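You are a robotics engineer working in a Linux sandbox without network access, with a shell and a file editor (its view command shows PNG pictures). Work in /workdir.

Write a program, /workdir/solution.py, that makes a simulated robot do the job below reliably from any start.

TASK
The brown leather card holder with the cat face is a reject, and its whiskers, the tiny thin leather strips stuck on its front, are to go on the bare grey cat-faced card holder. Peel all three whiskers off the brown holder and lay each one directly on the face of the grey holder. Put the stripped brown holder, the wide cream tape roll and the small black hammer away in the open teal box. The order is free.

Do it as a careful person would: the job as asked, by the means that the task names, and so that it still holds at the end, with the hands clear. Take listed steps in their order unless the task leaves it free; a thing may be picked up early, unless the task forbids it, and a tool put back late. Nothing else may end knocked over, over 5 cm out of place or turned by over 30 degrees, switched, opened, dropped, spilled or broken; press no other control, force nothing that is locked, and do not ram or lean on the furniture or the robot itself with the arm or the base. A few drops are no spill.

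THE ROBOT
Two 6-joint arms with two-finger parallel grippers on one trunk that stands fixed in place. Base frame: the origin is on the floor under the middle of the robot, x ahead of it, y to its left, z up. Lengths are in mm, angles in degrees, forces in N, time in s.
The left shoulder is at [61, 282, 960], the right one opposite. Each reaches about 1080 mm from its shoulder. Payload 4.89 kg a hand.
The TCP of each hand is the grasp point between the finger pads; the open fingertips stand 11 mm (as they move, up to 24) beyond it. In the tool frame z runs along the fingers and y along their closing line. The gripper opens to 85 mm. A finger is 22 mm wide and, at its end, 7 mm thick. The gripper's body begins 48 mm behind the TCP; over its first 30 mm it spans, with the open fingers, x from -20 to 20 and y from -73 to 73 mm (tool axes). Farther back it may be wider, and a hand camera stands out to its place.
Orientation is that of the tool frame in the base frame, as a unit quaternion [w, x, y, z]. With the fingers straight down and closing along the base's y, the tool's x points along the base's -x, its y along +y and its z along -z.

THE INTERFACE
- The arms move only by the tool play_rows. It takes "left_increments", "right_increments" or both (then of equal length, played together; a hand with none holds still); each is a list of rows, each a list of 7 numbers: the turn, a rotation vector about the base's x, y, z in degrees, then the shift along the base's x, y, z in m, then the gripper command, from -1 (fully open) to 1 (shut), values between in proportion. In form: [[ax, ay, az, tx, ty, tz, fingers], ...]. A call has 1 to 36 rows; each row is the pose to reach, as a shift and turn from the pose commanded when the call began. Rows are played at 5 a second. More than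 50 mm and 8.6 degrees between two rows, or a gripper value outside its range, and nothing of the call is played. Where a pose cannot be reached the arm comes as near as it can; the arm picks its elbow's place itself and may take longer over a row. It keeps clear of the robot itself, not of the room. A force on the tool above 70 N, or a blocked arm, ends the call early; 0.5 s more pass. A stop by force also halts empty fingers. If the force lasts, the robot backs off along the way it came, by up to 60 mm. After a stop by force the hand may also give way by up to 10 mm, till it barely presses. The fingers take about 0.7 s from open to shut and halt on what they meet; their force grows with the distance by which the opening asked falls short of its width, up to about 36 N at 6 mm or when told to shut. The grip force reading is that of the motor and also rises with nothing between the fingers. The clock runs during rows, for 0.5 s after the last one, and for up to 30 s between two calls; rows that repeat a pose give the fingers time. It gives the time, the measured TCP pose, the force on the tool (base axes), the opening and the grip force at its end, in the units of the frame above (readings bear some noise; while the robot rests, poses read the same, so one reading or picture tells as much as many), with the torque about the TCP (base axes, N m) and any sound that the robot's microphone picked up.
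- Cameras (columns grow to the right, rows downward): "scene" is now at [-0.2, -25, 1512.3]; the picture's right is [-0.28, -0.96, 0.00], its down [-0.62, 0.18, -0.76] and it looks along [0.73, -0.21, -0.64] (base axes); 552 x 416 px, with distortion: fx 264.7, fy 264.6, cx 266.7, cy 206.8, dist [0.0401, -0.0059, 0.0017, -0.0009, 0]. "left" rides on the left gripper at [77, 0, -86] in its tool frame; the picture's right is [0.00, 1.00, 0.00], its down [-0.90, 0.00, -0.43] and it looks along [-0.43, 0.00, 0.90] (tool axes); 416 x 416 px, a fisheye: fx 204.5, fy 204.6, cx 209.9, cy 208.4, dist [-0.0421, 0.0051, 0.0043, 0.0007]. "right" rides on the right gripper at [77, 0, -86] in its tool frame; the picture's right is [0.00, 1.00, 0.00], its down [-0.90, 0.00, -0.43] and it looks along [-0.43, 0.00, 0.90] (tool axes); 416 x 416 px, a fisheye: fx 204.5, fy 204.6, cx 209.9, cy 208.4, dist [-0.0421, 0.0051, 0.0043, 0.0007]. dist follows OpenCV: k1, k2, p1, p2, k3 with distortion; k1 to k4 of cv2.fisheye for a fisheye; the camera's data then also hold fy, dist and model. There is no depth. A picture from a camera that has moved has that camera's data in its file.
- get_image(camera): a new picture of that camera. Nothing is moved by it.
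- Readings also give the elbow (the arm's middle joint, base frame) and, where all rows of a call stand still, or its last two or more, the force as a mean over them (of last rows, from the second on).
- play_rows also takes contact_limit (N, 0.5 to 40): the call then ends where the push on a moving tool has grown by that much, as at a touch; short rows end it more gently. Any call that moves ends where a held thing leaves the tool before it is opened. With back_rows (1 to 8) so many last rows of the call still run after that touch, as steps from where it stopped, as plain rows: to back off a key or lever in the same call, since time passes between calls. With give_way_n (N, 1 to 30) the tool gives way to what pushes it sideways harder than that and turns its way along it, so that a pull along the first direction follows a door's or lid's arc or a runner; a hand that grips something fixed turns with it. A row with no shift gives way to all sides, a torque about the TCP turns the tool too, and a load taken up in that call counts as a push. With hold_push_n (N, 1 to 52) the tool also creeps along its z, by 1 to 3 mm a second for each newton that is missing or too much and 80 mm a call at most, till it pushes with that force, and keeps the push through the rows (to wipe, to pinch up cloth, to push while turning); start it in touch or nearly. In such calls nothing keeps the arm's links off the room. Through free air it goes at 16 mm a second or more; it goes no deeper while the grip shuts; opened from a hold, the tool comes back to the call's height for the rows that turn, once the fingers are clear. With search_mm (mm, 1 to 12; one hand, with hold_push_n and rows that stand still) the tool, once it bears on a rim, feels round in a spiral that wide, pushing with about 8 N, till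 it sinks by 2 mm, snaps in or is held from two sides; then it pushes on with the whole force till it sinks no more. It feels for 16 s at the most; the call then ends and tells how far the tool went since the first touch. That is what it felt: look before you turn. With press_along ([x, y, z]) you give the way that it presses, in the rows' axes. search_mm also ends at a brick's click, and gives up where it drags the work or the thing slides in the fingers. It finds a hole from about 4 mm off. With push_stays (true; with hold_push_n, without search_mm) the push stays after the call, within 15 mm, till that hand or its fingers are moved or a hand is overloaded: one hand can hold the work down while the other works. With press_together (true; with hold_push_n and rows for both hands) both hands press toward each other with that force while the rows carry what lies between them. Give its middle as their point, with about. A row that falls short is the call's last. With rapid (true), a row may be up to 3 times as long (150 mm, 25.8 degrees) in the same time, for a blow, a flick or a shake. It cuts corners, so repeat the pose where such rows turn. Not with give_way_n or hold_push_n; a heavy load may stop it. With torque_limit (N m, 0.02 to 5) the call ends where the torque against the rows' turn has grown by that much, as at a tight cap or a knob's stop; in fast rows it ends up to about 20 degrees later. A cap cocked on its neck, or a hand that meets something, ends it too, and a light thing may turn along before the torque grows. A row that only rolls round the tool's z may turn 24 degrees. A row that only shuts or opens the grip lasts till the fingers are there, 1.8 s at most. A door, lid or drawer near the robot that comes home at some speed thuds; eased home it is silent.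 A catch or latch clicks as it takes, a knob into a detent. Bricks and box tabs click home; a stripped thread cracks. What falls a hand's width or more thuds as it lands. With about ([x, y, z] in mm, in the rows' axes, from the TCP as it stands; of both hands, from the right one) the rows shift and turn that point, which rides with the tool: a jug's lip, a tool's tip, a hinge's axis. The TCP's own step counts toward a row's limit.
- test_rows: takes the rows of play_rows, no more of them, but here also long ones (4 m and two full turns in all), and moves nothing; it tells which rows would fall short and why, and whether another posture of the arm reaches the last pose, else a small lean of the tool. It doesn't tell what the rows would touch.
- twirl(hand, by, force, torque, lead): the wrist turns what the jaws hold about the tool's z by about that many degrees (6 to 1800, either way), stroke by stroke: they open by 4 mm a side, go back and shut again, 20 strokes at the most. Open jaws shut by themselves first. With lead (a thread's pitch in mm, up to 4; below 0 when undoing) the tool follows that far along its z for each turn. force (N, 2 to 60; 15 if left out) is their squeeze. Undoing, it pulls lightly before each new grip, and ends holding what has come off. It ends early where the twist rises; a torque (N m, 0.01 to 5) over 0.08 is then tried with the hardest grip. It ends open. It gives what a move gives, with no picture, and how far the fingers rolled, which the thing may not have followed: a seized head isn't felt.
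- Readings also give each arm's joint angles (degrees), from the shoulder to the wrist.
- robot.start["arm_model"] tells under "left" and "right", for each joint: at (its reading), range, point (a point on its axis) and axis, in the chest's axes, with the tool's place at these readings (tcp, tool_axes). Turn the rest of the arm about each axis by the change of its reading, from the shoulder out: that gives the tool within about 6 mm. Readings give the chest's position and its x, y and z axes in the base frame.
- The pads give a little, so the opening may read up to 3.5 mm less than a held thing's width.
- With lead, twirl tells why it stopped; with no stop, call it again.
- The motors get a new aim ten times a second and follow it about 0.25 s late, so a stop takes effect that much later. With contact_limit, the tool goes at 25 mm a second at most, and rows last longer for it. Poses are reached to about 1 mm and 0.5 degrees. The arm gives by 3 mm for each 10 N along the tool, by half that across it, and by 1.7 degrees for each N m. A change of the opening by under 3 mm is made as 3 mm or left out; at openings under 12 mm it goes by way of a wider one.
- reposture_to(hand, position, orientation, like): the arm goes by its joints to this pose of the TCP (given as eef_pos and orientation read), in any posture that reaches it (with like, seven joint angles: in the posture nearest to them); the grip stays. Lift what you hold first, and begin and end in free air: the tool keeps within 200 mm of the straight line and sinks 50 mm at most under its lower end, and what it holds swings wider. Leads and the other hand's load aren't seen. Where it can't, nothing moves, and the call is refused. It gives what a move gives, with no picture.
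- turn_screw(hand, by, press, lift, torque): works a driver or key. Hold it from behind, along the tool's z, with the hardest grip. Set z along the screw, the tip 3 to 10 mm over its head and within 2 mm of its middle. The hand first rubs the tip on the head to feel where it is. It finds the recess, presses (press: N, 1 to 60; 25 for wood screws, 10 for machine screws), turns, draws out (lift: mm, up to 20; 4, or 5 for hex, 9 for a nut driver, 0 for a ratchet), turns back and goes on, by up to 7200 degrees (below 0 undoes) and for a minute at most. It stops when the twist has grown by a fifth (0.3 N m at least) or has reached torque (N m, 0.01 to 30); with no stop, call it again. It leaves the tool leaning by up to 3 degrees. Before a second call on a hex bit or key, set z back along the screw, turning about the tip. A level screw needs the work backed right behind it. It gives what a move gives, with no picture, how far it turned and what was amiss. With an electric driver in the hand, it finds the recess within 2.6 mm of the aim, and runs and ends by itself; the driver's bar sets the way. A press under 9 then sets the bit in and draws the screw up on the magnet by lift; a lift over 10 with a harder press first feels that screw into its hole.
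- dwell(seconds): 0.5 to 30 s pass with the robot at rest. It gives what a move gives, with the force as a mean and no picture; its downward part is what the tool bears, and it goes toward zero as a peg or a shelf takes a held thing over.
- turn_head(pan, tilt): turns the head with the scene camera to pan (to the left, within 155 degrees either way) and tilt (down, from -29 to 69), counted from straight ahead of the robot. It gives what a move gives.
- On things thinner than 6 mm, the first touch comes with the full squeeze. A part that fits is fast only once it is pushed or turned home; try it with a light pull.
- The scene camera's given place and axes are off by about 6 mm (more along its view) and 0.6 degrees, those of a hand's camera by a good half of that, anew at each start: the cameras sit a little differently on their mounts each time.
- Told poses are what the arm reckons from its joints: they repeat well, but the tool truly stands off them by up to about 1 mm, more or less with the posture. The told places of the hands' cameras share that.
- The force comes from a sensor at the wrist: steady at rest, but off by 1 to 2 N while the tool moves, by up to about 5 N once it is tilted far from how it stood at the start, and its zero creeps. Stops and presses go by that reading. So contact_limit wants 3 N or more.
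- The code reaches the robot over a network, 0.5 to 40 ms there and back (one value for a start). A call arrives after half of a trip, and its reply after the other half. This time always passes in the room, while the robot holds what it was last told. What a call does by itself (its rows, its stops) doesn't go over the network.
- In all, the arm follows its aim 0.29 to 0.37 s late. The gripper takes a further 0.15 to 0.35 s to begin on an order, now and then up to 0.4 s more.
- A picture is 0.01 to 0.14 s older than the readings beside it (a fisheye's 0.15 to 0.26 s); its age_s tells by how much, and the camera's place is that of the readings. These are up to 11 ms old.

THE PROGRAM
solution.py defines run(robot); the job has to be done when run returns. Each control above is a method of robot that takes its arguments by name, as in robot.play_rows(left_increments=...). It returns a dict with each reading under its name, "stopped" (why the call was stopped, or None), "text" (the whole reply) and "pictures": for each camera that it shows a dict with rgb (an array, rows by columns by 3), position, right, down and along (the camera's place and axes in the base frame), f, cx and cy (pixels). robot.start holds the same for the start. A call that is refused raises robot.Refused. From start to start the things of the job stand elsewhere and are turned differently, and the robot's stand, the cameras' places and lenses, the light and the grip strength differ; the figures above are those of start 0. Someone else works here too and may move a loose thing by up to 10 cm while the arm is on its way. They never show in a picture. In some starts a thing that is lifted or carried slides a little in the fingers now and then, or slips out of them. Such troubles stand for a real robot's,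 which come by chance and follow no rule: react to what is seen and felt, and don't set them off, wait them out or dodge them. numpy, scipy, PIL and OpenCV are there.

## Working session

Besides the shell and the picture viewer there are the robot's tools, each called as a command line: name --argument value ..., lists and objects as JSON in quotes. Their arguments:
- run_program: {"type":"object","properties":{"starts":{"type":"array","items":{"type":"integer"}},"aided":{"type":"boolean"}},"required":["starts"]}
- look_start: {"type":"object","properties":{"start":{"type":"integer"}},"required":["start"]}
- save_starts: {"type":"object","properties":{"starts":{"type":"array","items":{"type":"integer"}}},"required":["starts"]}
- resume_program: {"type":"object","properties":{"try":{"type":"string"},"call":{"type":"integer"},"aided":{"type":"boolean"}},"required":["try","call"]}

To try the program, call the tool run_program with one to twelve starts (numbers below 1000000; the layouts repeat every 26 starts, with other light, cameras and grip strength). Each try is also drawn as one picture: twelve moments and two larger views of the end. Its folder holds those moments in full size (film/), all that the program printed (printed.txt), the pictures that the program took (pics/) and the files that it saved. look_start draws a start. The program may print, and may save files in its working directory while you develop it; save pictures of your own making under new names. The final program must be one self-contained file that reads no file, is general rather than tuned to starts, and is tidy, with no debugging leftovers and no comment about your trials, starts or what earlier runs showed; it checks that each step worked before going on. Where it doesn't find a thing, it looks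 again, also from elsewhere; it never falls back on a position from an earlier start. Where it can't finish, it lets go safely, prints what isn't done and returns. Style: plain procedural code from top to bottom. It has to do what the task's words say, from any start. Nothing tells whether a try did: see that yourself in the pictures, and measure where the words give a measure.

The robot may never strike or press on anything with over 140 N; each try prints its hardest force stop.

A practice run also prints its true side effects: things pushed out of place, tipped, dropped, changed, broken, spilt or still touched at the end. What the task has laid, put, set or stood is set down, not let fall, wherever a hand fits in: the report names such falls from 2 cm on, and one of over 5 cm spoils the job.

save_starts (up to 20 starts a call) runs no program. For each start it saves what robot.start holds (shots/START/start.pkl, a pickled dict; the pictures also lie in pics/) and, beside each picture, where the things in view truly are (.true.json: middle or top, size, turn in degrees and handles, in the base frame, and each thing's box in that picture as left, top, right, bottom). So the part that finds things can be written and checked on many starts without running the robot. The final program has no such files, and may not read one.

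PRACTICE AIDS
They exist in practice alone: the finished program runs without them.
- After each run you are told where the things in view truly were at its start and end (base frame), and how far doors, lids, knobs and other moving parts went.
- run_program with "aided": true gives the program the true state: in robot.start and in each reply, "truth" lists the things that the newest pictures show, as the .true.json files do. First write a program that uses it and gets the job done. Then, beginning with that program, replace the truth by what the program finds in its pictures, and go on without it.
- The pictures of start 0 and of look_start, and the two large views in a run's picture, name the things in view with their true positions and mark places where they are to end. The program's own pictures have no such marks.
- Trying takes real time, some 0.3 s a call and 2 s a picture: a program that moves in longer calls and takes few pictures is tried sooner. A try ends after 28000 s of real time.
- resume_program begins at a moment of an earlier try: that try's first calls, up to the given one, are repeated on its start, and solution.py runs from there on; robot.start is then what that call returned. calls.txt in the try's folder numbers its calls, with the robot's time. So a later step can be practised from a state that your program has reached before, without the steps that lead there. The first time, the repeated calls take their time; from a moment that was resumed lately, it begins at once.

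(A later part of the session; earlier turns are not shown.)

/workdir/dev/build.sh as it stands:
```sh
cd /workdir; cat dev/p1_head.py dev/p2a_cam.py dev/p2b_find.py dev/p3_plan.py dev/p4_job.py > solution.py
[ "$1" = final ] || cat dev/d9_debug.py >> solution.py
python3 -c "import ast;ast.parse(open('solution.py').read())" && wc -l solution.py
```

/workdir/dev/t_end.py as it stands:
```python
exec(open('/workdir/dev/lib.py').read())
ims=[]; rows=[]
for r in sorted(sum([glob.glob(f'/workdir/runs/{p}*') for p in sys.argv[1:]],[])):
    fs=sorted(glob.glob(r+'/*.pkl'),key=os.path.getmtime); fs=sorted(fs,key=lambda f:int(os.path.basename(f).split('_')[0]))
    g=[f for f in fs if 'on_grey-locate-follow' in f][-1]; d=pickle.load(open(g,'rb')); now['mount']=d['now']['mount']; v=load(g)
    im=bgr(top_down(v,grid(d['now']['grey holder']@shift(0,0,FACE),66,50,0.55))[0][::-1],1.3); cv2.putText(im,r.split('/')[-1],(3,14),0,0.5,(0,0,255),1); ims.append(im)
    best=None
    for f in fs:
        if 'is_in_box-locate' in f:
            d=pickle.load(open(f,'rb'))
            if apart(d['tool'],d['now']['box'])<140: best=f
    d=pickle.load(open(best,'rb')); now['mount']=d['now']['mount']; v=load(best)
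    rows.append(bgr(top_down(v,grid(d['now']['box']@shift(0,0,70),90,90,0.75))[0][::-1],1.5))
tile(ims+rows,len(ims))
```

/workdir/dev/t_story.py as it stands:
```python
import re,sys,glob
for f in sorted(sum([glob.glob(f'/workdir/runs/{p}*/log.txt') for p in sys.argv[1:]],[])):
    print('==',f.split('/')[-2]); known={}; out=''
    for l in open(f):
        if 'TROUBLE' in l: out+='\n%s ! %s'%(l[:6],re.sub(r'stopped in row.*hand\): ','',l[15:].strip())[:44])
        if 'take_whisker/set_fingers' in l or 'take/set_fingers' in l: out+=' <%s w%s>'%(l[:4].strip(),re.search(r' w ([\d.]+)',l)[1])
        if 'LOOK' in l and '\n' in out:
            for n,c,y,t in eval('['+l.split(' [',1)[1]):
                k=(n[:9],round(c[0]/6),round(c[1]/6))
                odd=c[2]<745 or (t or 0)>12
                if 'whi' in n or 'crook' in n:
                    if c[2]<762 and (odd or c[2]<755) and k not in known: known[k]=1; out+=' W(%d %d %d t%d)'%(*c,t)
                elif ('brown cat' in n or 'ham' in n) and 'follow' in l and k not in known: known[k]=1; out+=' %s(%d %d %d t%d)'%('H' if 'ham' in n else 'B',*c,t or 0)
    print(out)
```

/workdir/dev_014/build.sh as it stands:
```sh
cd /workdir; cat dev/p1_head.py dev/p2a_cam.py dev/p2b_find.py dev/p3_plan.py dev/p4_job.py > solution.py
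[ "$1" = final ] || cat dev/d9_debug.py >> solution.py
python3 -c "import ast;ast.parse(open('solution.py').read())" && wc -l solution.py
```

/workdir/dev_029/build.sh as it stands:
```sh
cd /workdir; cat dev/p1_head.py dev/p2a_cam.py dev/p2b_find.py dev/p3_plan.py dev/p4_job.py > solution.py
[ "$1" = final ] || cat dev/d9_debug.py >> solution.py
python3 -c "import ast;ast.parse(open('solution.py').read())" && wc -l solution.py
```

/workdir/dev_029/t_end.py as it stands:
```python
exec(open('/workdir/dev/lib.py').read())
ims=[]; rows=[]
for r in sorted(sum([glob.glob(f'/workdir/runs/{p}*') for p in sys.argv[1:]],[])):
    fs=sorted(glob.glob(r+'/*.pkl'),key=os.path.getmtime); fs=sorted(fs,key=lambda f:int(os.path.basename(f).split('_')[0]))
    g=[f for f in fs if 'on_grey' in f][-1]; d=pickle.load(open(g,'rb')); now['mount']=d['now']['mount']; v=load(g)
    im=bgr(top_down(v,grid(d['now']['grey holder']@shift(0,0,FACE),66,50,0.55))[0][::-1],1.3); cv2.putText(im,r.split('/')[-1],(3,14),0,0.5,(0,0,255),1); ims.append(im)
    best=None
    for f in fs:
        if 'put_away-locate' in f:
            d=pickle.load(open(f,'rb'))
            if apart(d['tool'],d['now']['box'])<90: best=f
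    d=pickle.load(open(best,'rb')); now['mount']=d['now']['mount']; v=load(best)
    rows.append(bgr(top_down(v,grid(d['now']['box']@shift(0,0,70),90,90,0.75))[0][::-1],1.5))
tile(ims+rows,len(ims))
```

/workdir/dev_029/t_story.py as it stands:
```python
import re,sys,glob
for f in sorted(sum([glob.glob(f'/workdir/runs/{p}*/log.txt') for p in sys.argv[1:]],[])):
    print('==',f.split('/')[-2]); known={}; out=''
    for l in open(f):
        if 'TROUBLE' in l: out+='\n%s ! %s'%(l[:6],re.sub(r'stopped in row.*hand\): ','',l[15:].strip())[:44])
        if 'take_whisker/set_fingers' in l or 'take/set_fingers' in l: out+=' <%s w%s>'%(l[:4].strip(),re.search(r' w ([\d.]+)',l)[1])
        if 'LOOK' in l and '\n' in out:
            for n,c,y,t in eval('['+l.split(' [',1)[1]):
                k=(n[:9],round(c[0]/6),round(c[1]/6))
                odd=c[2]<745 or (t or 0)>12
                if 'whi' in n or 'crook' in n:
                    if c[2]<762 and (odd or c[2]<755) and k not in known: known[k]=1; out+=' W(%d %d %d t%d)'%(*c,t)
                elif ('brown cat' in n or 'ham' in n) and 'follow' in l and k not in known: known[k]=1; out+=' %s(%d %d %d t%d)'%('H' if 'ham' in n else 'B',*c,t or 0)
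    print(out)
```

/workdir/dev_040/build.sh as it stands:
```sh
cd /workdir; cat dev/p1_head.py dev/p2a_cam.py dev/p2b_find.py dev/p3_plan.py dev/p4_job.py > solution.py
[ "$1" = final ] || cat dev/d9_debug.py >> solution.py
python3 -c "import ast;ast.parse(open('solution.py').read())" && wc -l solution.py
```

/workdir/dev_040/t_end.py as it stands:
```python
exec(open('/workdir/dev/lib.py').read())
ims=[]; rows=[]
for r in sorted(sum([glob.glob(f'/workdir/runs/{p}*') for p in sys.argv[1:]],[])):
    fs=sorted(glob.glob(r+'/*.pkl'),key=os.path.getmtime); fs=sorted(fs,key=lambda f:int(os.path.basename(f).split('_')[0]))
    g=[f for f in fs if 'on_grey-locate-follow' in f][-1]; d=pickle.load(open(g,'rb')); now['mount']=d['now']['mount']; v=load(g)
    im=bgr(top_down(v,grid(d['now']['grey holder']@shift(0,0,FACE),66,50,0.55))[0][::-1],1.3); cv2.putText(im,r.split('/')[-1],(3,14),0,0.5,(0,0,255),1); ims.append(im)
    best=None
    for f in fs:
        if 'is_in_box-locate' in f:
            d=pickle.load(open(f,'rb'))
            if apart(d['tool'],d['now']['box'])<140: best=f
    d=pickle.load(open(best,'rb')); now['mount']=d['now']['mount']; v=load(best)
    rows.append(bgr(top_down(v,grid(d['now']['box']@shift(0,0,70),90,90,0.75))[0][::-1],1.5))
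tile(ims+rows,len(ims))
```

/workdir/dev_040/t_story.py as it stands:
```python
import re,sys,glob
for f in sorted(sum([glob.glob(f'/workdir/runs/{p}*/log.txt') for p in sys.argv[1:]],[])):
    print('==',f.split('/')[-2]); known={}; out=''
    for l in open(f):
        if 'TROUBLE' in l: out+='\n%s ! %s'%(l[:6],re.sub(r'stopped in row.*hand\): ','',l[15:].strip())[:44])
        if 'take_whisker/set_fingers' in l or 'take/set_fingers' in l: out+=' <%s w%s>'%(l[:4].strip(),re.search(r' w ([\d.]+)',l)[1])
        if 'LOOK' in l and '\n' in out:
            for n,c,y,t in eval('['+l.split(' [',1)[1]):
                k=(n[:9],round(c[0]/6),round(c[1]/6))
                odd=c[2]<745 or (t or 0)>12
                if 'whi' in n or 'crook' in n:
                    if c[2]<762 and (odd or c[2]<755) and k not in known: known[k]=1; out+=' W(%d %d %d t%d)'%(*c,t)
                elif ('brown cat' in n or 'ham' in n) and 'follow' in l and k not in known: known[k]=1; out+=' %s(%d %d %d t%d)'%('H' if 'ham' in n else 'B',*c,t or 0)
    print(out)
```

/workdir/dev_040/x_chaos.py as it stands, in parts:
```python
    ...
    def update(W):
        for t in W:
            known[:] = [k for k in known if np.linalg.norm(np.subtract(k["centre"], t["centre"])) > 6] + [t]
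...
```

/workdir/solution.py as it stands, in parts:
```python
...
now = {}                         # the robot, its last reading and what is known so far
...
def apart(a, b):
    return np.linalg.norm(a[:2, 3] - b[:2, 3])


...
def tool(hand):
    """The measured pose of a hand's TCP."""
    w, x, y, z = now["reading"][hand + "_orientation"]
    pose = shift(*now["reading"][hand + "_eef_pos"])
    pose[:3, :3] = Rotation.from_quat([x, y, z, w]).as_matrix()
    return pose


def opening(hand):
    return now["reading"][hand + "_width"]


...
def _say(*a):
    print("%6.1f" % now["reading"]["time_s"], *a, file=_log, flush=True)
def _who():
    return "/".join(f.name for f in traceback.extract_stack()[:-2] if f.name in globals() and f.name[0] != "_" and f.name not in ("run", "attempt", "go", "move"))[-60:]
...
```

run_program --starts '[71,73,74,75,76,77]'

```text
start 71: the program ran to its end; ended at 365 s after 164 calls; force stops 0; side effects: none; picture: runs/045_start71/film.png
truly, at the start (base frame, mm): cat card holder middle [685.0, 93.0, 753.0], turned -59.0 degrees; brown cat holder middle [574.0, 220.0, 753.0], turned -45.0 degrees; double-sided tape roll middle [738.0, 249.0, 762.0], turned -45.0 degrees; small hammer middle [892.0, -107.0, 758.0], turned -122.0 degrees; leather offcut middle [451.0, 326.0, 752.0], turned -45.0 degrees; leather offcut middle [463.0, 344.0, 752.0], turned -45.0 degrees; leather offcut middle [447.0, 343.0, 752.0], turned -45.0 degrees; leather sliver middle [414.0, 293.0, 750.0], turned -45.0 degrees; leather offcut middle [427.0, 329.0, 750.0], turned -45.0 degrees; leather offcut middle [410.0, 351.0, 751.0], turned -45.0 degrees; thread wisp middle [388.0, 358.0, 750.0], turned -45.0 degrees; tape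 liner scrap middle [390.0, 367.0, 752.0], turned -45.0 degrees; leather offcut middle [422.0, 386.0, 751.0], turned -45.0 degrees; leather sliver middle [382.0, 353.0, 751.0], turned -45.0 degrees; leather offcut middle [388.0, 377.0, 751.0], turned -45.0 degrees
truly, at the end (base frame, mm): cat card holder middle [686.0, 92.0, 753.0], turned -59.0 degrees; brown cat holder middle [851.0, 132.0, 791.0], turned -47.0 degrees; double-sided tape roll middle [865.0, 131.0, 763.0], turned -78.0 degrees; small hammer middle [848.0, 130.0, 799.0], turned 0.0 degrees; folded leather liner sheet middle [649.0, 484.0, 758.0], its own corners [[411.0, 510.0, 758.0], [412.0, 506.0, 757.0], [628.0, 722.0, 757.0], [626.0, 725.0, 759.0]], 52% lying open; folded faux leather middle [661.0, 479.0, 758.0], its own corners [[529.0, 399.0, 761.0], [411.0, 505.0, 754.0], [628.0, 722.0, 755.0], [626.0, 725.0, 761.0]], 59% lying open; faux leather sheet middle [659.0, 484.0, 753.0], its own corners [[427.0, 515.0, 753.0], [687.0, 242.0, 753.0], [893.0, 458.0, 753.0], [631.0, 719.0, 753.0]], 100% lying open; faux leather sheet middle [660.0, 482.0, 751.0], its own corners [[427.0, 515.0, 751.0], [686.0, 238.0, 751.0], [895.0, 456.0, 751.0], [631.0, 719.0, 751.0]], 100% lying open; leather offcut middle [422.0, 386.0, 751.0], turned -45.0 degrees; leather offcut middle [463.0, 344.0, 752.0], turned -45.0 degrees; leather offcut middle [447.0, 343.0, 752.0], turned -45.0 degrees; leather offcut middle [451.0, 326.0, 752.0], turned -45.0 degrees; tape liner scrap middle [390.0, 367.0, 752.0], turned -45.0 degrees; leather offcut middle [410.0, 351.0, 751.0], turned -45.0 degrees; thread wisp middle [388.0, 358.0, 750.0], turned -45.0 degrees; leather offcut middle [427.0, 329.0, 750.0], turned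 -45.0 degrees
truly, parts that move: table drawer slides from 0 (shut) to 280 (open) mm: 0 at the start, 0 to 0 on the way, 0 at the end; rivet press ram slides from 0 (shut) to 26 (open) mm: -0 at the start, -0 to -0 on the way, -0 at the end
end 365 s

start 73: the program ran to its end; ended at 286 s after 129 calls; force stops 0; side effects: none; picture: runs/045_start73/film.png
truly, at the start (base frame, mm): cat card holder middle [614.0, -49.0, 753.0], turned -59.0 degrees; brown cat holder middle [503.0, 79.0, 753.0], turned -45.0 degrees; double-sided tape roll middle [667.0, 108.0, 762.0], turned -45.0 degrees; small hammer middle [702.0, -224.0, 758.0], turned 122.0 degrees; folded faux leather middle [591.0, 338.0, 758.0], its own corners [[459.0, 258.0, 761.0], [341.0, 364.0, 754.0], [558.0, 581.0, 755.0], [555.0, 583.0, 761.0]], 59% lying open; folded leather liner sheet middle [578.0, 343.0, 759.0], its own corners [[340.0, 368.0, 758.0], [342.0, 365.0, 757.0], [558.0, 581.0, 757.0], [555.0, 583.0, 759.0]], 52% lying open; faux leather sheet middle [589.0, 342.0, 753.0], its own corners [[356.0, 373.0, 753.0], [616.0, 101.0, 753.0], [822.0, 316.0, 753.0], [561.0, 578.0, 753.0]], 100% lying open; faux leather sheet middle [589.0, 341.0, 751.0], its own corners [[357.0, 374.0, 751.0], [616.0, 97.0, 751.0], [824.0, 314.0, 751.0], [561.0, 578.0, 751.0]], 100% lying open; gift box middle [767.0, -11.0, 798.0], turned -45.0 degrees; leather offcut middle [395.0, 214.0, 751.0], turned -45.0 degrees; table drawer middle [669.0, -70.0, 651.0], slid to 0.0 (shut 0.0, open 280.0); leather offcut middle [392.0, 203.0, 752.0], turned -45.0 degrees
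truly, at the end (base frame, mm): cat card holder middle [614.0, -49.0, 753.0], turned -59.0 degrees; brown cat holder middle [770.0, -8.0, 787.0], turned -41.0 degrees; double-sided tape roll middle [767.0, 15.0, 763.0], turned -13.0 degrees; small hammer middle [767.0, -2.0, 800.0], turned 89.0 degrees; folded leather liner sheet middle [578.0, 343.0, 758.0], its own corners [[340.0, 368.0, 758.0], [342.0, 365.0, 757.0], [558.0, 581.0, 757.0], [555.0, 583.0, 759.0]], 52% lying open; folded faux leather middle [591.0, 338.0, 758.0], its own corners [[459.0, 258.0, 761.0], [341.0, 364.0, 754.0], [558.0, 581.0, 755.0], [555.0, 583.0, 761.0]], 59% lying open; faux leather sheet middle [589.0, 342.0, 753.0], its own corners [[356.0, 373.0, 753.0], [616.0, 101.0, 753.0], [822.0, 316.0, 753.0], [561.0, 578.0, 753.0]], 100% lying open; faux leather sheet middle [589.0, 341.0, 751.0], its own corners [[357.0, 374.0, 751.0], [616.0, 97.0, 751.0], [824.0, 314.0, 751.0], [561.0, 578.0, 751.0]], 100% lying open
truly, parts that move: table drawer slides from 0 (shut) to 280 (open) mm: 0 at the start, 0 to 0 on the way, 0 at the end
end 286 s

start 74: the program ran to its end; ended at 361 s after 173 calls; force stops 0; side effects: none; picture: runs/045_start74/film.png
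truly, at the start (base frame, mm): cat card holder middle [756.0, 22.0, 753.0], turned -59.0 degrees; brown cat holder middle [645.0, 150.0, 753.0], turned -45.0 degrees; double-sided tape roll middle [809.0, 178.0, 762.0], turned -45.0 degrees; small hammer middle [927.0, -146.0, 758.0], turned -124.0 degrees; leather offcut middle [518.0, 272.0, 752.0], turned -45.0 degrees; tape liner scrap middle [461.0, 296.0, 752.0], turned -45.0 degrees; leather offcut middle [481.0, 280.0, 751.0], turned -45.0 degrees; leather offcut middle [498.0, 258.0, 750.0], turned -45.0 degrees; leather offcut middle [522.0, 256.0, 752.0], turned -45.0 degrees; thread wisp middle [459.0, 287.0, 750.0], turned -45.0 degrees; leather offcut middle [534.0, 274.0, 752.0], turned -45.0 degrees; leather offcut middle [493.0, 315.0, 751.0], turned -45.0 degrees
truly, at the end (base frame, mm): cat card holder middle [756.0, 21.0, 753.0], turned -59.0 degrees; brown cat holder middle [917.0, 67.0, 789.0], turned -50.0 degrees; double-sided tape roll middle [935.0, 60.0, 763.0], turned -75.0 degrees; small hammer middle [918.0, 59.0, 799.0], turned 0.0 degrees; leather offcut middle [493.0, 315.0, 751.0], turned -45.0 degrees; folded leather liner sheet middle [720.0, 413.0, 758.0], its own corners [[481.0, 439.0, 758.0], [483.0, 436.0, 757.0], [699.0, 651.0, 757.0], [697.0, 654.0, 759.0]], 52% lying open
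truly, parts that move: table drawer slides from 0 (shut) to 280 (open) mm: 0 at the start, 0 to 0 on the way, 0 at the end
Trying again: stopped in row 7 (right hand): the held thing left the tool; the commanded pose is now the measured one
end 361 s

start 75: the program ran to its end; ended at 299 s after 136 calls; force stops 0; side effects: none; picture: runs/045_start75/film.png
truly, at the start (base frame, mm): cat card holder middle [756.0, -49.0, 753.0], turned -59.0 degrees; brown cat holder middle [645.0, 79.0, 753.0], turned -45.0 degrees; double-sided tape roll middle [809.0, 108.0, 762.0], turned -45.0 degrees; small hammer middle [931.0, -257.0, 758.0], turned -31.0 degrees; folded leather liner sheet middle [720.0, 343.0, 759.0], its own corners [[481.0, 368.0, 758.0], [483.0, 365.0, 757.0], [699.0, 581.0, 757.0], [697.0, 583.0, 759.0]], 52% lying open; folded faux leather middle [732.0, 338.0, 758.0], its own corners [[600.0, 258.0, 761.0], [482.0, 364.0, 754.0], [699.0, 581.0, 755.0], [697.0, 583.0, 761.0]], 59% lying open; faux leather sheet middle [730.0, 342.0, 753.0], its own corners [[498.0, 373.0, 753.0], [757.0, 101.0, 753.0], [964.0, 316.0, 753.0], [702.0, 578.0, 753.0]], 100% lying open; leather offcut middle [537.0, 214.0, 751.0], turned -45.0 degrees; leather offcut middle [534.0, 203.0, 752.0], turned -45.0 degrees; leather offcut middle [518.0, 201.0, 752.0], turned -45.0 degrees; leather offcut middle [493.0, 244.0, 751.0], turned -45.0 degrees; leather offcut middle [522.0, 185.0, 752.0], turned -45.0 degrees; leather offcut middle [498.0, 188.0, 750.0], turned -45.0 degrees; leather offcut middle [481.0, 209.0, 751.0], turned -45.0 degrees; tape liner scrap middle [474.0, 214.0, 752.0], turned -44.0 degrees; leather offcut middle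 [459.0, 236.0, 751.0], turned -45.0 degrees
truly, at the end (base frame, mm): cat card holder middle [756.0, -49.0, 753.0], turned -59.0 degrees; brown cat holder middle [917.0, -2.0, 790.0], turned -120.0 degrees; double-sided tape roll middle [936.0, -10.0, 763.0], turned 103.0 degrees; small hammer middle [919.0, -12.0, 800.0], turned -1.0 degrees
truly, parts that move: table drawer slides from 0 (shut) to 280 (open) mm: 0 at the start, 0 to 0 on the way, 0 at the end
end 298 s

start 76: the program ran to its end; ended at 265 s after 128 calls; force stops 0; side effects: none; picture: runs/045_start76/film.png
truly, at the start (base frame, mm): cat card holder middle [650.0, -84.0, 753.0], turned -59.0 degrees; brown cat holder middle [538.0, 43.0, 753.0], turned -45.0 degrees; double-sided tape roll middle [703.0, 72.0, 762.0], turned -45.0 degrees; small hammer middle [835.0, -281.0, 758.0], turned 179.0 degrees; folded leather liner sheet middle [614.0, 307.0, 759.0], its own corners [[375.0, 333.0, 758.0], [377.0, 330.0, 757.0], [593.0, 545.0, 757.0], [591.0, 548.0, 759.0]], 52% lying open; folded faux leather middle [626.0, 302.0, 758.0], its own corners [[494.0, 222.0, 761.0], [376.0, 328.0, 754.0], [593.0, 545.0, 755.0], [590.0, 548.0, 761.0]], 59% lying open; faux leather sheet middle [624.0, 307.0, 753.0], its own corners [[391.0, 338.0, 753.0], [651.0, 65.0, 753.0], [858.0, 281.0, 753.0], [596.0, 542.0, 753.0]], 100% lying open; faux leather sheet middle [625.0, 305.0, 751.0], its own corners [[392.0, 338.0, 751.0], [651.0, 61.0, 751.0], [859.0, 279.0, 751.0], [596.0, 542.0, 751.0]], 100% lying open; leather offcut middle [428.0, 167.0, 752.0], turned -45.0 degrees
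truly, at the end (base frame, mm): cat card holder middle [650.0, -84.0, 753.0], turned -59.0 degrees; brown cat holder middle [799.0, -34.0, 786.0], turned -58.0 degrees; double-sided tape roll middle [774.0, -46.0, 763.0], turned -75.0 degrees; small hammer middle [791.0, -46.0, 801.0], turned 179.0 degrees; folded leather liner sheet middle [614.0, 307.0, 758.0], its own corners [[375.0, 333.0, 758.0], [377.0, 330.0, 757.0], [593.0, 545.0, 757.0], [591.0, 548.0, 759.0]], 52% lying open; folded faux leather middle [626.0, 302.0, 758.0], its own corners [[494.0, 222.0, 761.0], [376.0, 328.0, 754.0], [593.0, 545.0, 755.0], [590.0, 548.0, 761.0]], 59% lying open
truly, parts that move: table drawer slides from 0 (shut) to 280 (open) mm: 0 at the start, 0 to 0 on the way, 0 at the end
end 265 s

start 77: the program ran to its end; ended at 296 s after 140 calls; force stops 0; side effects: none; picture: runs/045_start77/film.png
truly, at the start (base frame, mm): cat card holder middle [685.0, -49.0, 753.0], turned -59.0 degrees; brown cat holder middle [574.0, 79.0, 753.0], turned -45.0 degrees; double-sided tape roll middle [738.0, 108.0, 762.0], turned -45.0 degrees; small hammer middle [844.0, -237.0, 758.0], turned -138.0 degrees; leather offcut middle [463.0, 203.0, 752.0], turned -45.0 degrees; leather offcut middle [422.0, 244.0, 751.0], turned -45.0 degrees; leather offcut middle [447.0, 201.0, 752.0], turned -45.0 degrees; leather offcut middle [451.0, 185.0, 752.0], turned -45.0 degrees; leather offcut middle [410.0, 209.0, 751.0], turned -45.0 degrees; tape liner scrap middle [390.0, 225.0, 752.0], turned -45.0 degrees; leather offcut middle [388.0, 236.0, 751.0], turned -45.0 degrees; leather offcut middle [428.0, 188.0, 750.0], turned -45.0 degrees; thread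 wisp middle [389.0, 216.0, 750.0], turned -45.0 degrees; folded leather liner sheet middle [649.0, 343.0, 759.0], its own corners [[411.0, 368.0, 758.0], [413.0, 365.0, 757.0], [628.0, 581.0, 757.0], [626.0, 583.0, 759.0]], 52% lying open; folded faux leather middle [662.0, 338.0, 758.0], its own corners [[529.0, 258.0, 761.0], [411.0, 364.0, 754.0], [628.0, 581.0, 755.0], [626.0, 583.0, 761.0]], 59% lying open; faux leather sheet middle [659.0, 342.0, 753.0], its own corners [[427.0, 373.0, 753.0], [687.0, 101.0, 753.0], [893.0, 316.0, 753.0], [631.0, 578.0, 753.0]], 100% lying open
truly, at the end (base frame, mm): cat card holder middle [685.0, -49.0, 753.0], turned -59.0 degrees; brown cat holder middle [836.0, -26.0, 783.0], turned -37.0 degrees; double-sided tape roll middle [838.0, -40.0, 763.0], turned -156.0 degrees; small hammer middle [838.0, -23.0, 800.0], turned -91.0 degrees; folded leather liner sheet middle [649.0, 343.0, 758.0], its own corners [[411.0, 368.0, 758.0], [413.0, 365.0, 757.0], [628.0, 581.0, 757.0], [626.0, 583.0, 759.0]], 52% lying open; folded faux leather middle [662.0, 338.0, 758.0], its own corners [[529.0, 258.0, 761.0], [411.0, 364.0, 754.0], [628.0, 581.0, 755.0], [626.0, 583.0, 761.0]], 59% lying open; faux leather sheet middle [659.0, 342.0, 753.0], its own corners [[427.0, 373.0, 753.0], [687.0, 101.0, 753.0], [893.0, 316.0, 753.0], [631.0, 578.0, 753.0]], 100% lying open; faux leather sheet middle [660.0, 341.0, 751.0], its own corners [[427.0, 374.0, 751.0], [686.0, 97.0, 751.0], [895.0, 314.0, 751.0], [631.0, 578.0, 751.0]], 100% lying open
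truly, parts that move: table drawer slides from 0 (shut) to 280 (open) mm: 0 at the start, 0 to 0 on the way, 0 at the end
Trying again: stopped in row 8 (right hand): the held thing left the tool; the commanded pose is now the measured one
Trying again: the brown holder did not get down into the box
end 296 s
```

```bash
cd /workdir && python3 dev/t_story.py 045 | cut -c1-110; python3 dev/t_end.py 045
```

```text
== 045_start71
 <170 w26.0> <197 w6.3> <201 w3.6> <230 w26.0>
== 045_start73
 <130 w26.0> <156 w26.0> <185 w26.0>
== 045_start74
 <157 w26.1> <183 w26.1> <211 w26.1>
 306.7 ! the held thing left the tool; the commanded 
== 045_start75
 <130 w25.9> <156 w25.9> <185 w25.9>
== 045_start76
 <119 w25.9> <145 w25.9> <170 w25.9>
== 045_start77
 <126 w26.0>
 130.9 ! the held thing left the tool; the commanded  <150 w26.0> <176 w26.0>
 220.9 ! the brown holder did not get down into the b
```

View /workdir/v.png

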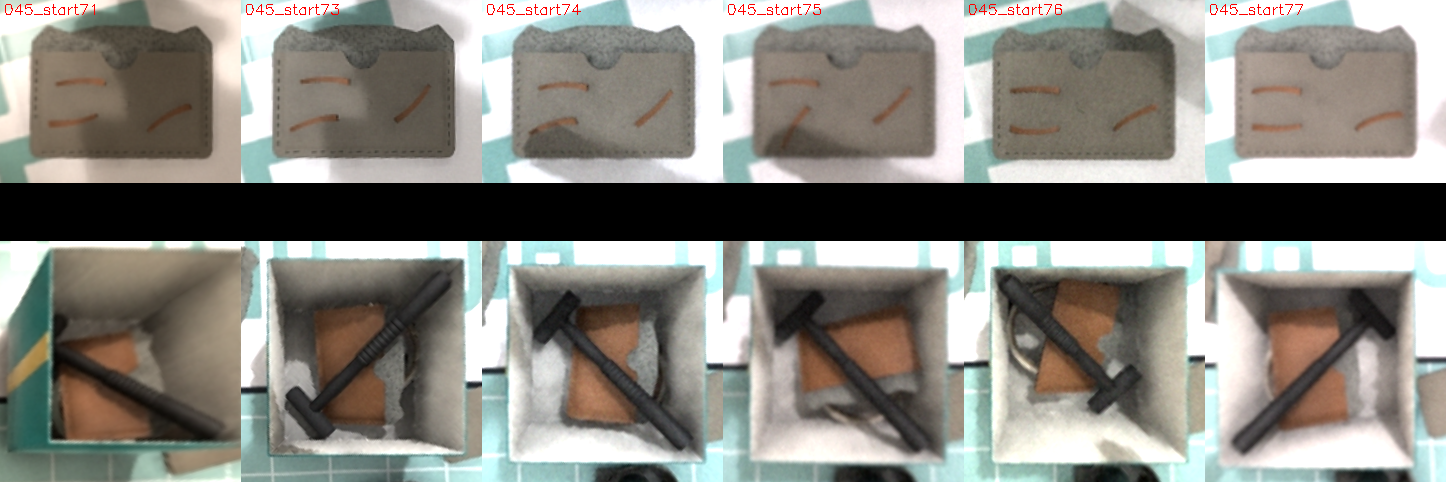

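```bash
cd /workdir && cat > dev/d8_fault.py <<'E'


_play2 = play
FAULT = {}
def play(hand, poses, **o):
    load = now.get("load")
    if load and FAULT.get(load["name"]) and "bring" in _who() and len(poses) > 5:
        d = [apart(p, now["box"]) for p in poses]
        want = FAULT[load["name"]][0]
        ks = [i for i in range(len(d)) if d[i] <= max(want, min(d) + 1)]
        if min(d) < 90:
            FAULT[load["name"]].pop(0); k = max(ks[0] - 2, 1)
            start = now["aim"][hand]; rows = []; poses = poses[:k + 4]
            for i, pose in enumerate(poses):
                spin = Rotation.from_matrix(pose[:3, :3] @ start[:3, :3].T).as_rotvec(degrees=True)
                rows.append([*spin.tolist(), *((pose[:3, 3] - start[:3, 3]) / 1000.0).tolist(), 1.0 if i < k else 1 - 2 * min(opening(hand) + 25, 85) / 85])
            now["reading"] = now["robot"].play_rows(**{hand + "_increments": rows}); now["aim"][hand] = tool(hand)
            _say("TROUBLE injected", load["name"], want)
            return "injected"
    return _play2(hand, poses, **o)
_bearings = get_bearings
def get_bearings():
    _bearings()
    rng = np.random.default_rng(int(abs(now["box"][0, 3] * 1000)))
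    FAULT.clear(); FAULT.update({"tape roll": [rng.uniform(60, 200)], "hammer": [rng.uniform(20, 130)]})
    print(FAULT)
def move_whiskers():
    now["stripped"] = True
E
sh dev/build.sh && cat dev/d8_fault.py >> solution.py
```

```text
1641 solution.py
```

run_program --starts '[1,4,11,14,19,22]'

```text
start 1: the program ran to its end; ended at 317 s after 146 calls; force stops 0; side effects: none; picture: runs/046_start1/film.png
truly, at the start (base frame, mm): cat card holder middle [650.0, -155.0, 753.0], turned -59.0 degrees; brown cat holder middle [538.0, -27.0, 753.0], turned -45.0 degrees; double-sided tape roll middle [703.0, 1.0, 762.0], turned -45.0 degrees; small hammer middle [850.0, -360.0, 758.0], turned -78.0 degrees; leather offcut middle [428.0, 97.0, 752.0], turned -45.0 degrees; leather offcut middle [416.0, 79.0, 752.0], turned -45.0 degrees; folded leather liner sheet middle [614.0, 237.0, 759.0], its own corners [[375.0, 262.0, 758.0], [377.0, 259.0, 757.0], [593.0, 475.0, 757.0], [591.0, 477.0, 759.0]], 52% lying open; leather offcut middle [412.0, 95.0, 752.0], turned -45.0 degrees; folded faux leather middle [626.0, 232.0, 758.0], its own corners [[494.0, 151.0, 761.0], [376.0, 258.0, 754.0], [593.0, 475.0, 755.0], [590.0, 477.0, 761.0]], 59% lying open; faux leather sheet middle [624.0, 236.0, 753.0], its own corners [[391.0, 267.0, 753.0], [651.0, -5.0, 753.0], [858.0, 210.0, 753.0], [596.0, 472.0, 753.0]], 100% lying open; faux leather sheet middle [625.0, 234.0, 751.0], its own corners [[392.0, 267.0, 751.0], [651.0, -9.0, 751.0], [859.0, 208.0, 751.0], [596.0, 472.0, 751.0]], 100% lying open; leather offcut middle [392.0, 82.0, 750.0], turned -45.0 degrees; leather offcut middle [386.0, 138.0, 751.0], turned -45.0 degrees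; leather offcut middle [375.0, 103.0, 751.0], turned -45.0 degrees; thread wisp middle [353.0, 110.0, 750.0], turned -45.0 degrees; tape liner scrap middle [355.0, 119.0, 752.0], turned -45.0 degrees
truly, at the end (base frame, mm): cat card holder middle [650.0, -155.0, 753.0], turned -59.0 degrees; brown cat holder middle [798.0, -140.0, 790.0], turned 140.0 degrees; double-sided tape roll middle [803.0, -143.0, 763.0], turned -50.0 degrees; small hammer middle [803.0, -126.0, 797.0], turned -90.0 degrees
truly, parts that move: table drawer slides from 0 (shut) to 280 (open) mm: 0 at the start, 0 to 0 on the way, 0 at the end; rivet press ram slides from 0 (shut) to 26 (open) mm: -0 at the start, -0 to -0 on the way, -0 at the end
{'tape roll': [93.01097840296455], 'hammer': [124.84327230658971]}
Trying again: injected
Trying again: stopped in row 6 (right hand): the held thing left the tool; the commanded pose is now the measured one
Trying again: stopped in row 12 (right hand): the held thing left the tool; the commanded pose is now the measured one
Trying again: the fingers came down on something beside the hammer
Trying again: injected
end 317 s

start 4: the program ran to its end; ended at 280 s after 126 calls; force stops 0; side effects: none; picture: runs/046_start4/film.png
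truly, at the start (base frame, mm): cat card holder middle [720.0, -84.0, 753.0], turned -59.0 degrees; brown cat holder middle [609.0, 43.0, 753.0], turned -45.0 degrees; double-sided tape roll middle [773.0, 72.0, 762.0], turned -45.0 degrees; small hammer middle [944.0, -326.0, 758.0], turned -111.0 degrees; leather offcut middle [498.0, 167.0, 752.0], turned -45.0 degrees; leather offcut middle [502.0, 178.0, 751.0], turned -45.0 degrees; leather offcut middle [483.0, 166.0, 752.0], turned -45.0 degrees; leather offcut middle [487.0, 150.0, 752.0], turned -45.0 degrees; leather offcut middle [463.0, 152.0, 750.0], turned -45.0 degrees; leather offcut middle [457.0, 209.0, 751.0], turned -45.0 degrees; leather offcut middle [445.0, 174.0, 751.0], turned -45.0 degrees; tape liner scrap middle [425.0, 190.0, 752.0], turned -45.0 degrees; thread wisp middle [424.0, 181.0, 750.0], turned -45.0 degrees; leather offcut middle [424.0, 200.0, 751.0], turned -45.0 degrees; leather sliver middle [449.0, 117.0, 750.0], turned -45.0 degrees; tape liner scrap middle [419.0, 169.0, 752.0], turned -45.0 degrees
truly, at the end (base frame, mm): cat card holder middle [720.0, -84.0, 753.0], turned -59.0 degrees; brown cat holder middle [869.0, -30.0, 788.0], turned -49.0 degrees; double-sided tape roll middle [888.0, -38.0, 763.0], turned -27.0 degrees; small hammer middle [874.0, -36.0, 801.0], turned -1.0 degrees
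truly, parts that move: table drawer slides from 0 (shut) to 280 (open) mm: 0 at the start, 0 to 0 on the way, 0 at the end; rivet press ram slides from 0 (shut) to 26 (open) mm: -0 at the start, -0 to -0 on the way, -0 at the end
{'tape roll': [121.48404740503125], 'hammer': [76.69188877023811]}
Trying again: injected
Trying again: injected
Trying again: the fingers came down on something beside the hammer
Trying again: stopped in row 6 (right hand): the held thing left the tool; the commanded pose is now the measured one
end 280 s

start 11: the program ran to its end; ended at 285 s after 130 calls; force stops 0; side effects: none; picture: runs/046_start11/film.png
truly, at the start (base frame, mm): cat card holder middle [756.0, -49.0, 753.0], turned -59.0 degrees; brown cat holder middle [645.0, 79.0, 753.0], turned -45.0 degrees; double-sided tape roll middle [809.0, 108.0, 762.0], turned -45.0 degrees; small hammer middle [963.0, -214.0, 758.0], turned -68.0 degrees; leather offcut middle [534.0, 203.0, 752.0], turned -45.0 degrees; tape liner scrap middle [461.0, 225.0, 752.0], turned -45.0 degrees; leather offcut middle [518.0, 201.0, 752.0], turned -45.0 degrees; leather offcut middle [481.0, 209.0, 751.0], turned -45.0 degrees; thread wisp middle [459.0, 216.0, 750.0], turned -45.0 degrees; leather offcut middle [498.0, 188.0, 750.0], turned -45.0 degrees; folded leather liner sheet middle [720.0, 343.0, 759.0], its own corners [[481.0, 368.0, 758.0], [483.0, 365.0, 757.0], [699.0, 581.0, 757.0], [697.0, 583.0, 759.0]], 52% lying open; folded faux leather middle [732.0, 338.0, 758.0], its own corners [[600.0, 258.0, 761.0], [482.0, 364.0, 754.0], [699.0, 581.0, 755.0], [697.0, 583.0, 761.0]], 59% lying open; faux leather sheet middle [730.0, 342.0, 753.0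], its own corners [[498.0, 373.0, 753.0], [757.0, 101.0, 753.0], [964.0, 316.0, 753.0], [702.0, 578.0, 753.0]], 100% lying open; faux leather sheet middle [731.0, 341.0, 751.0], its own corners [[498.0, 374.0, 751.0], [757.0, 97.0, 751.0], [966.0, 314.0, 751.0], [702.0, 578.0, 751.0]], 100% lying open
truly, at the end (base frame, mm): cat card holder middle [756.0, -49.0, 753.0], turned -59.0 degrees; brown cat holder middle [844.0, 33.0, 860.0], turned -120.0 degrees; double-sided tape roll middle [928.0, -14.0, 763.0], turned 134.0 degrees; small hammer middle [913.0, 19.0, 812.0], turned 119.0 degrees
truly, parts that move: table drawer slides from 0 (shut) to 280 (open) mm: 0 at the start, 0 to 0 on the way, 0 at the end; rivet press ram slides from 0 (shut) to 26 (open) mm: -0 at the start, -0 to -0 on the way, -0 at the end
{'tape roll': [124.04199468719612], 'hammer': [55.616684150050226]}
Trying again: injected
Trying again: stopped in row 18 (right hand): the held thing left the tool; the commanded pose is now the measured one
Trying again: injected
Not done: putting the hammer away (the box is nowhere to be seen)
end 285 s

start 14: the program ran to its end; ended at 249 s after 104 calls; force stops 0; side effects: none; picture: runs/046_start14/film.png
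truly, at the start (base frame, mm): cat card holder middle [614.0, -119.0, 753.0], turned -59.0 degrees; brown cat holder middle [503.0, 8.0, 753.0], turned -45.0 degrees; double-sided tape roll middle [667.0, 37.0, 762.0], turned -45.0 degrees; small hammer middle [804.0, -304.0, 758.0], turned -129.0 degrees; folded leather liner sheet middle [578.0, 272.0, 759.0], its own corners [[340.0, 298.0, 758.0], [342.0, 294.0, 757.0], [558.0, 510.0, 757.0], [555.0, 513.0, 759.0]], 52% lying open; folded faux leather middle [591.0, 267.0, 758.0], its own corners [[459.0, 187.0, 761.0], [341.0, 293.0, 754.0], [558.0, 510.0, 755.0], [555.0, 513.0, 761.0]], 59% lying open; faux leather sheet middle [589.0, 271.0, 753.0], its own corners [[356.0, 302.0, 753.0], [616.0, 30.0, 753.0], [822.0, 245.0, 753.0], [561.0, 507.0, 753.0]], 100% lying open; faux leather sheet middle [589.0, 270.0, 751.0], its own corners [[357.0, 303.0, 751.0], [616.0, 26.0, 751.0], [824.0, 244.0, 751.0], [561.0, 507.0, 751.0]], 100% lying open; leather offcut middle [395.0, 143.0, 751.0], turned -45.0 degrees; leather offcut middle [392.0, 132.0, 752.0], turned -45.0 degrees; leather offcut middle [376.0, 130.0, 752.0], turned -45.0 degrees; leather offcut middle [381.0, 114.0, 752.0], turned -45.0 degrees; leather offcut middle [351.0, 174.0, 751.0], turned -45.0 degrees; leather offcut middle [357.0, 117.0, 750.0], turned -45.0 degrees; leather sliver middle [347.0, 129.0, 751.0], turned -45.0 degrees; gift box middle [767.0, -81.0, 798.0], turned -45.0 degrees
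truly, at the end (base frame, mm): cat card holder middle [614.0, -119.0, 753.0], turned -59.0 degrees; brown cat holder middle [770.0, -92.0, 790.0], turned -141.0 degrees; double-sided tape roll middle [765.0, -107.0, 763.0], turned -16.0 degrees; small hammer middle [764.0, -90.0, 799.0], turned -90.0 degrees
truly, parts that move: table drawer slides from 0 (shut) to 280 (open) mm: 0 at the start, 0 to 0 on the way, 0 at the end
{'tape roll': [175.91134600351663], 'hammer': [96.92024044467348]}
Trying again: injected
Trying again: injected
end 249 s

start 19: the program ran to its end; ended at 275 s after 121 calls; force stops 0; side effects: none; picture: runs/046_start19/film.png
truly, at the start (base frame, mm): cat card holder middle [685.0, 93.0, 753.0], turned -59.0 degrees; brown cat holder middle [574.0, 220.0, 753.0], turned -45.0 degrees; double-sided tape roll middle [738.0, 249.0, 762.0], turned -45.0 degrees; small hammer middle [892.0, -108.0, 758.0], turned -122.0 degrees; leather offcut middle [463.0, 344.0, 752.0], turned -45.0 degrees; leather offcut middle [447.0, 342.0, 752.0], turned -45.0 degrees; leather offcut middle [451.0, 326.0, 752.0], turned -45.0 degrees; leather offcut middle [422.0, 386.0, 751.0], turned -45.0 degrees; leather offcut middle [428.0, 329.0, 750.0], turned -45.0 degrees; folded leather liner sheet middle [649.0, 484.0, 759.0], its own corners [[411.0, 510.0, 758.0], [413.0, 506.0, 757.0], [628.0, 722.0, 757.0], [626.0, 725.0, 759.0]], 52% lying open; leather offcut middle [410.0, 350.0, 751.0], turned -45.0 degrees; folded faux leather middle [662.0, 479.0, 758.0], its own corners [[529.0, 399.0, 761.0], [411.0, 505.0, 754.0], [628.0, 722.0, 755.0], [626.0, 725.0, 761.0]], 59% lying open; faux leather sheet middle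 [659.0, 483.0, 753.0], its own corners [[427.0, 515.0, 753.0], [687.0, 242.0, 753.0], [893.0, 458.0, 753.0], [631.0, 719.0, 753.0]], 100% lying open; thread wisp middle [389.0, 357.0, 750.0], turned -45.0 degrees; tape liner scrap middle [390.0, 367.0, 752.0], turned -45.0 degrees; leather offcut middle [388.0, 377.0, 751.0], turned -45.0 degrees
truly, at the end (base frame, mm): cat card holder middle [685.0, 93.0, 753.0], turned -59.0 degrees; brown cat holder middle [857.0, 134.0, 789.0], turned -58.0 degrees; double-sided tape roll middle [866.0, 128.0, 763.0], turned 123.0 degrees; small hammer middle [849.0, 128.0, 799.0], turned -1.0 degrees; folded leather liner sheet middle [649.0, 484.0, 758.0], its own corners [[411.0, 510.0, 758.0], [413.0, 506.0, 757.0], [628.0, 722.0, 757.0], [626.0, 725.0, 759.0]], 52% lying open; folded faux leather middle [662.0, 479.0, 758.0], its own corners [[529.0, 399.0, 761.0], [411.0, 505.0, 754.0], [628.0, 722.0, 755.0], [626.0, 725.0, 761.0]], 59% lying open; faux leather sheet middle [659.0, 483.0, 753.0], its own corners [[427.0, 515.0, 753.0], [687.0, 242.0, 753.0], [893.0, 458.0, 753.0], [631.0, 719.0, 753.0]], 100% lying open; faux leather sheet middle [660.0, 482.0, 751.0], its own corners [[427.0, 515.0, 751.0], [686.0, 238.0, 751.0], [895.0, 456.0, 751.0], [631.0, 719.0, 751.0]], 100% lying open; leather offcut middle [422.0, 386.0, 751.0], turned -45.0 degrees; leather offcut middle [463.0, 344.0, 752.0], turned -45.0 degrees; leather offcut middle [447.0, 342.0, 752.0], turned -45.0 degrees; tape liner scrap middle [390.0, 367.0, 752.0], turned -45.0 degrees; leather offcut middle [410.0, 350.0, 751.0], turned -45.0 degrees; thread wisp middle [389.0, 357.0, 750.0], turned -45.0 degrees; leather offcut middle [428.0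, 329.0, 750.0], turned -45.0 degrees
truly, parts that move: table drawer slides from 0 (shut) to 280 (open) mm: 0 at the start, 0 to 0 on the way, 0 at the end; rivet press ram slides from 0 (shut) to 26 (open) mm: -0 at the start, -0 to -0 on the way, -0 at the end
{'tape roll': [66.38614694512518], 'hammer': [61.58784878775212]}
Trying again: injected
Trying again: injected
end 275 s

start 22: the program ran to its end; ended at 428 s after 192 calls; force stops 0; side effects: none; picture: runs/046_start22/film.png
truly, at the start (base frame, mm): cat card holder middle [756.0, 22.0, 753.0], turned -59.0 degrees; brown cat holder middle [644.0, 150.0, 753.0], turned -45.0 degrees; double-sided tape roll middle [809.0, 179.0, 762.0], turned -45.0 degrees; small hammer middle [927.0, -145.0, 758.0], turned -124.0 degrees; leather offcut middle [492.0, 315.0, 751.0], turned -45.0 degrees; leather offcut middle [537.0, 284.0, 751.0], turned -45.0 degrees; leather offcut middle [534.0, 274.0, 752.0], turned -45.0 degrees; leather offcut middle [518.0, 272.0, 752.0], turned -45.0 degrees; leather offcut middle [459.0, 307.0, 751.0], turned -45.0 degrees; tape liner scrap middle [461.0, 296.0, 752.0], turned -45.0 degrees; leather offcut middle [481.0, 280.0, 751.0], turned -45.0 degrees; leather offcut middle [522.0, 256.0, 752.0], turned -45.0 degrees; thread wisp middle [459.0, 287.0, 750.0], turned -45.0 degrees; leather offcut middle [498.0, 259.0, 750.0], turned -45.0 degrees; leather sliver middle [453.0, 282.0, 751.0], turned -45.0 degrees; folded leather liner sheet middle [719.0, 414.0, 759.0], its own corners [[481.0, 439.0, 758.0], [483.0, 436.0, 757.0], [699.0, 652.0, 757.0], [696.0, 654.0, 759.0]], 52% lying open
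truly, at the end (base frame, mm): crooked brown whisker middle [911.0, 45.0, 802.0], turned -3.0 degrees; cat card holder middle [756.0, 22.0, 753.0], turned -59.0 degrees; brown cat holder middle [914.0, 75.0, 790.0], turned -59.0 degrees; double-sided tape roll middle [934.0, 63.0, 763.0], turned -121.0 degrees; small hammer middle [891.0, 41.0, 809.0], turned -38.0 degrees; leather offcut middle [492.0, 315.0, 751.0], turned -45.0 degrees; folded leather liner sheet middle [719.0, 414.0, 758.0], its own corners [[481.0, 439.0, 758.0], [483.0, 436.0, 757.0], [699.0, 652.0, 757.0], [696.0, 654.0, 759.0]], 52% lying open; folded faux leather middle [732.0, 409.0, 758.0], its own corners [[600.0, 328.0, 761.0], [482.0, 435.0, 754.0], [699.0, 652.0, 755.0], [696.0, 654.0, 761.0]], 59% lying open
truly, parts that move: table drawer slides from 0 (shut) to 280 (open) mm: 0 at the start, 0 to 0 on the way, 0 at the end
{'tape roll': [89.84990000552746], 'hammer': [66.98453128811599]}
Trying again: injected
Trying again: injected
Not done: putting the hammer away (the hammer is nowhere to be seen)
end 428 s
```

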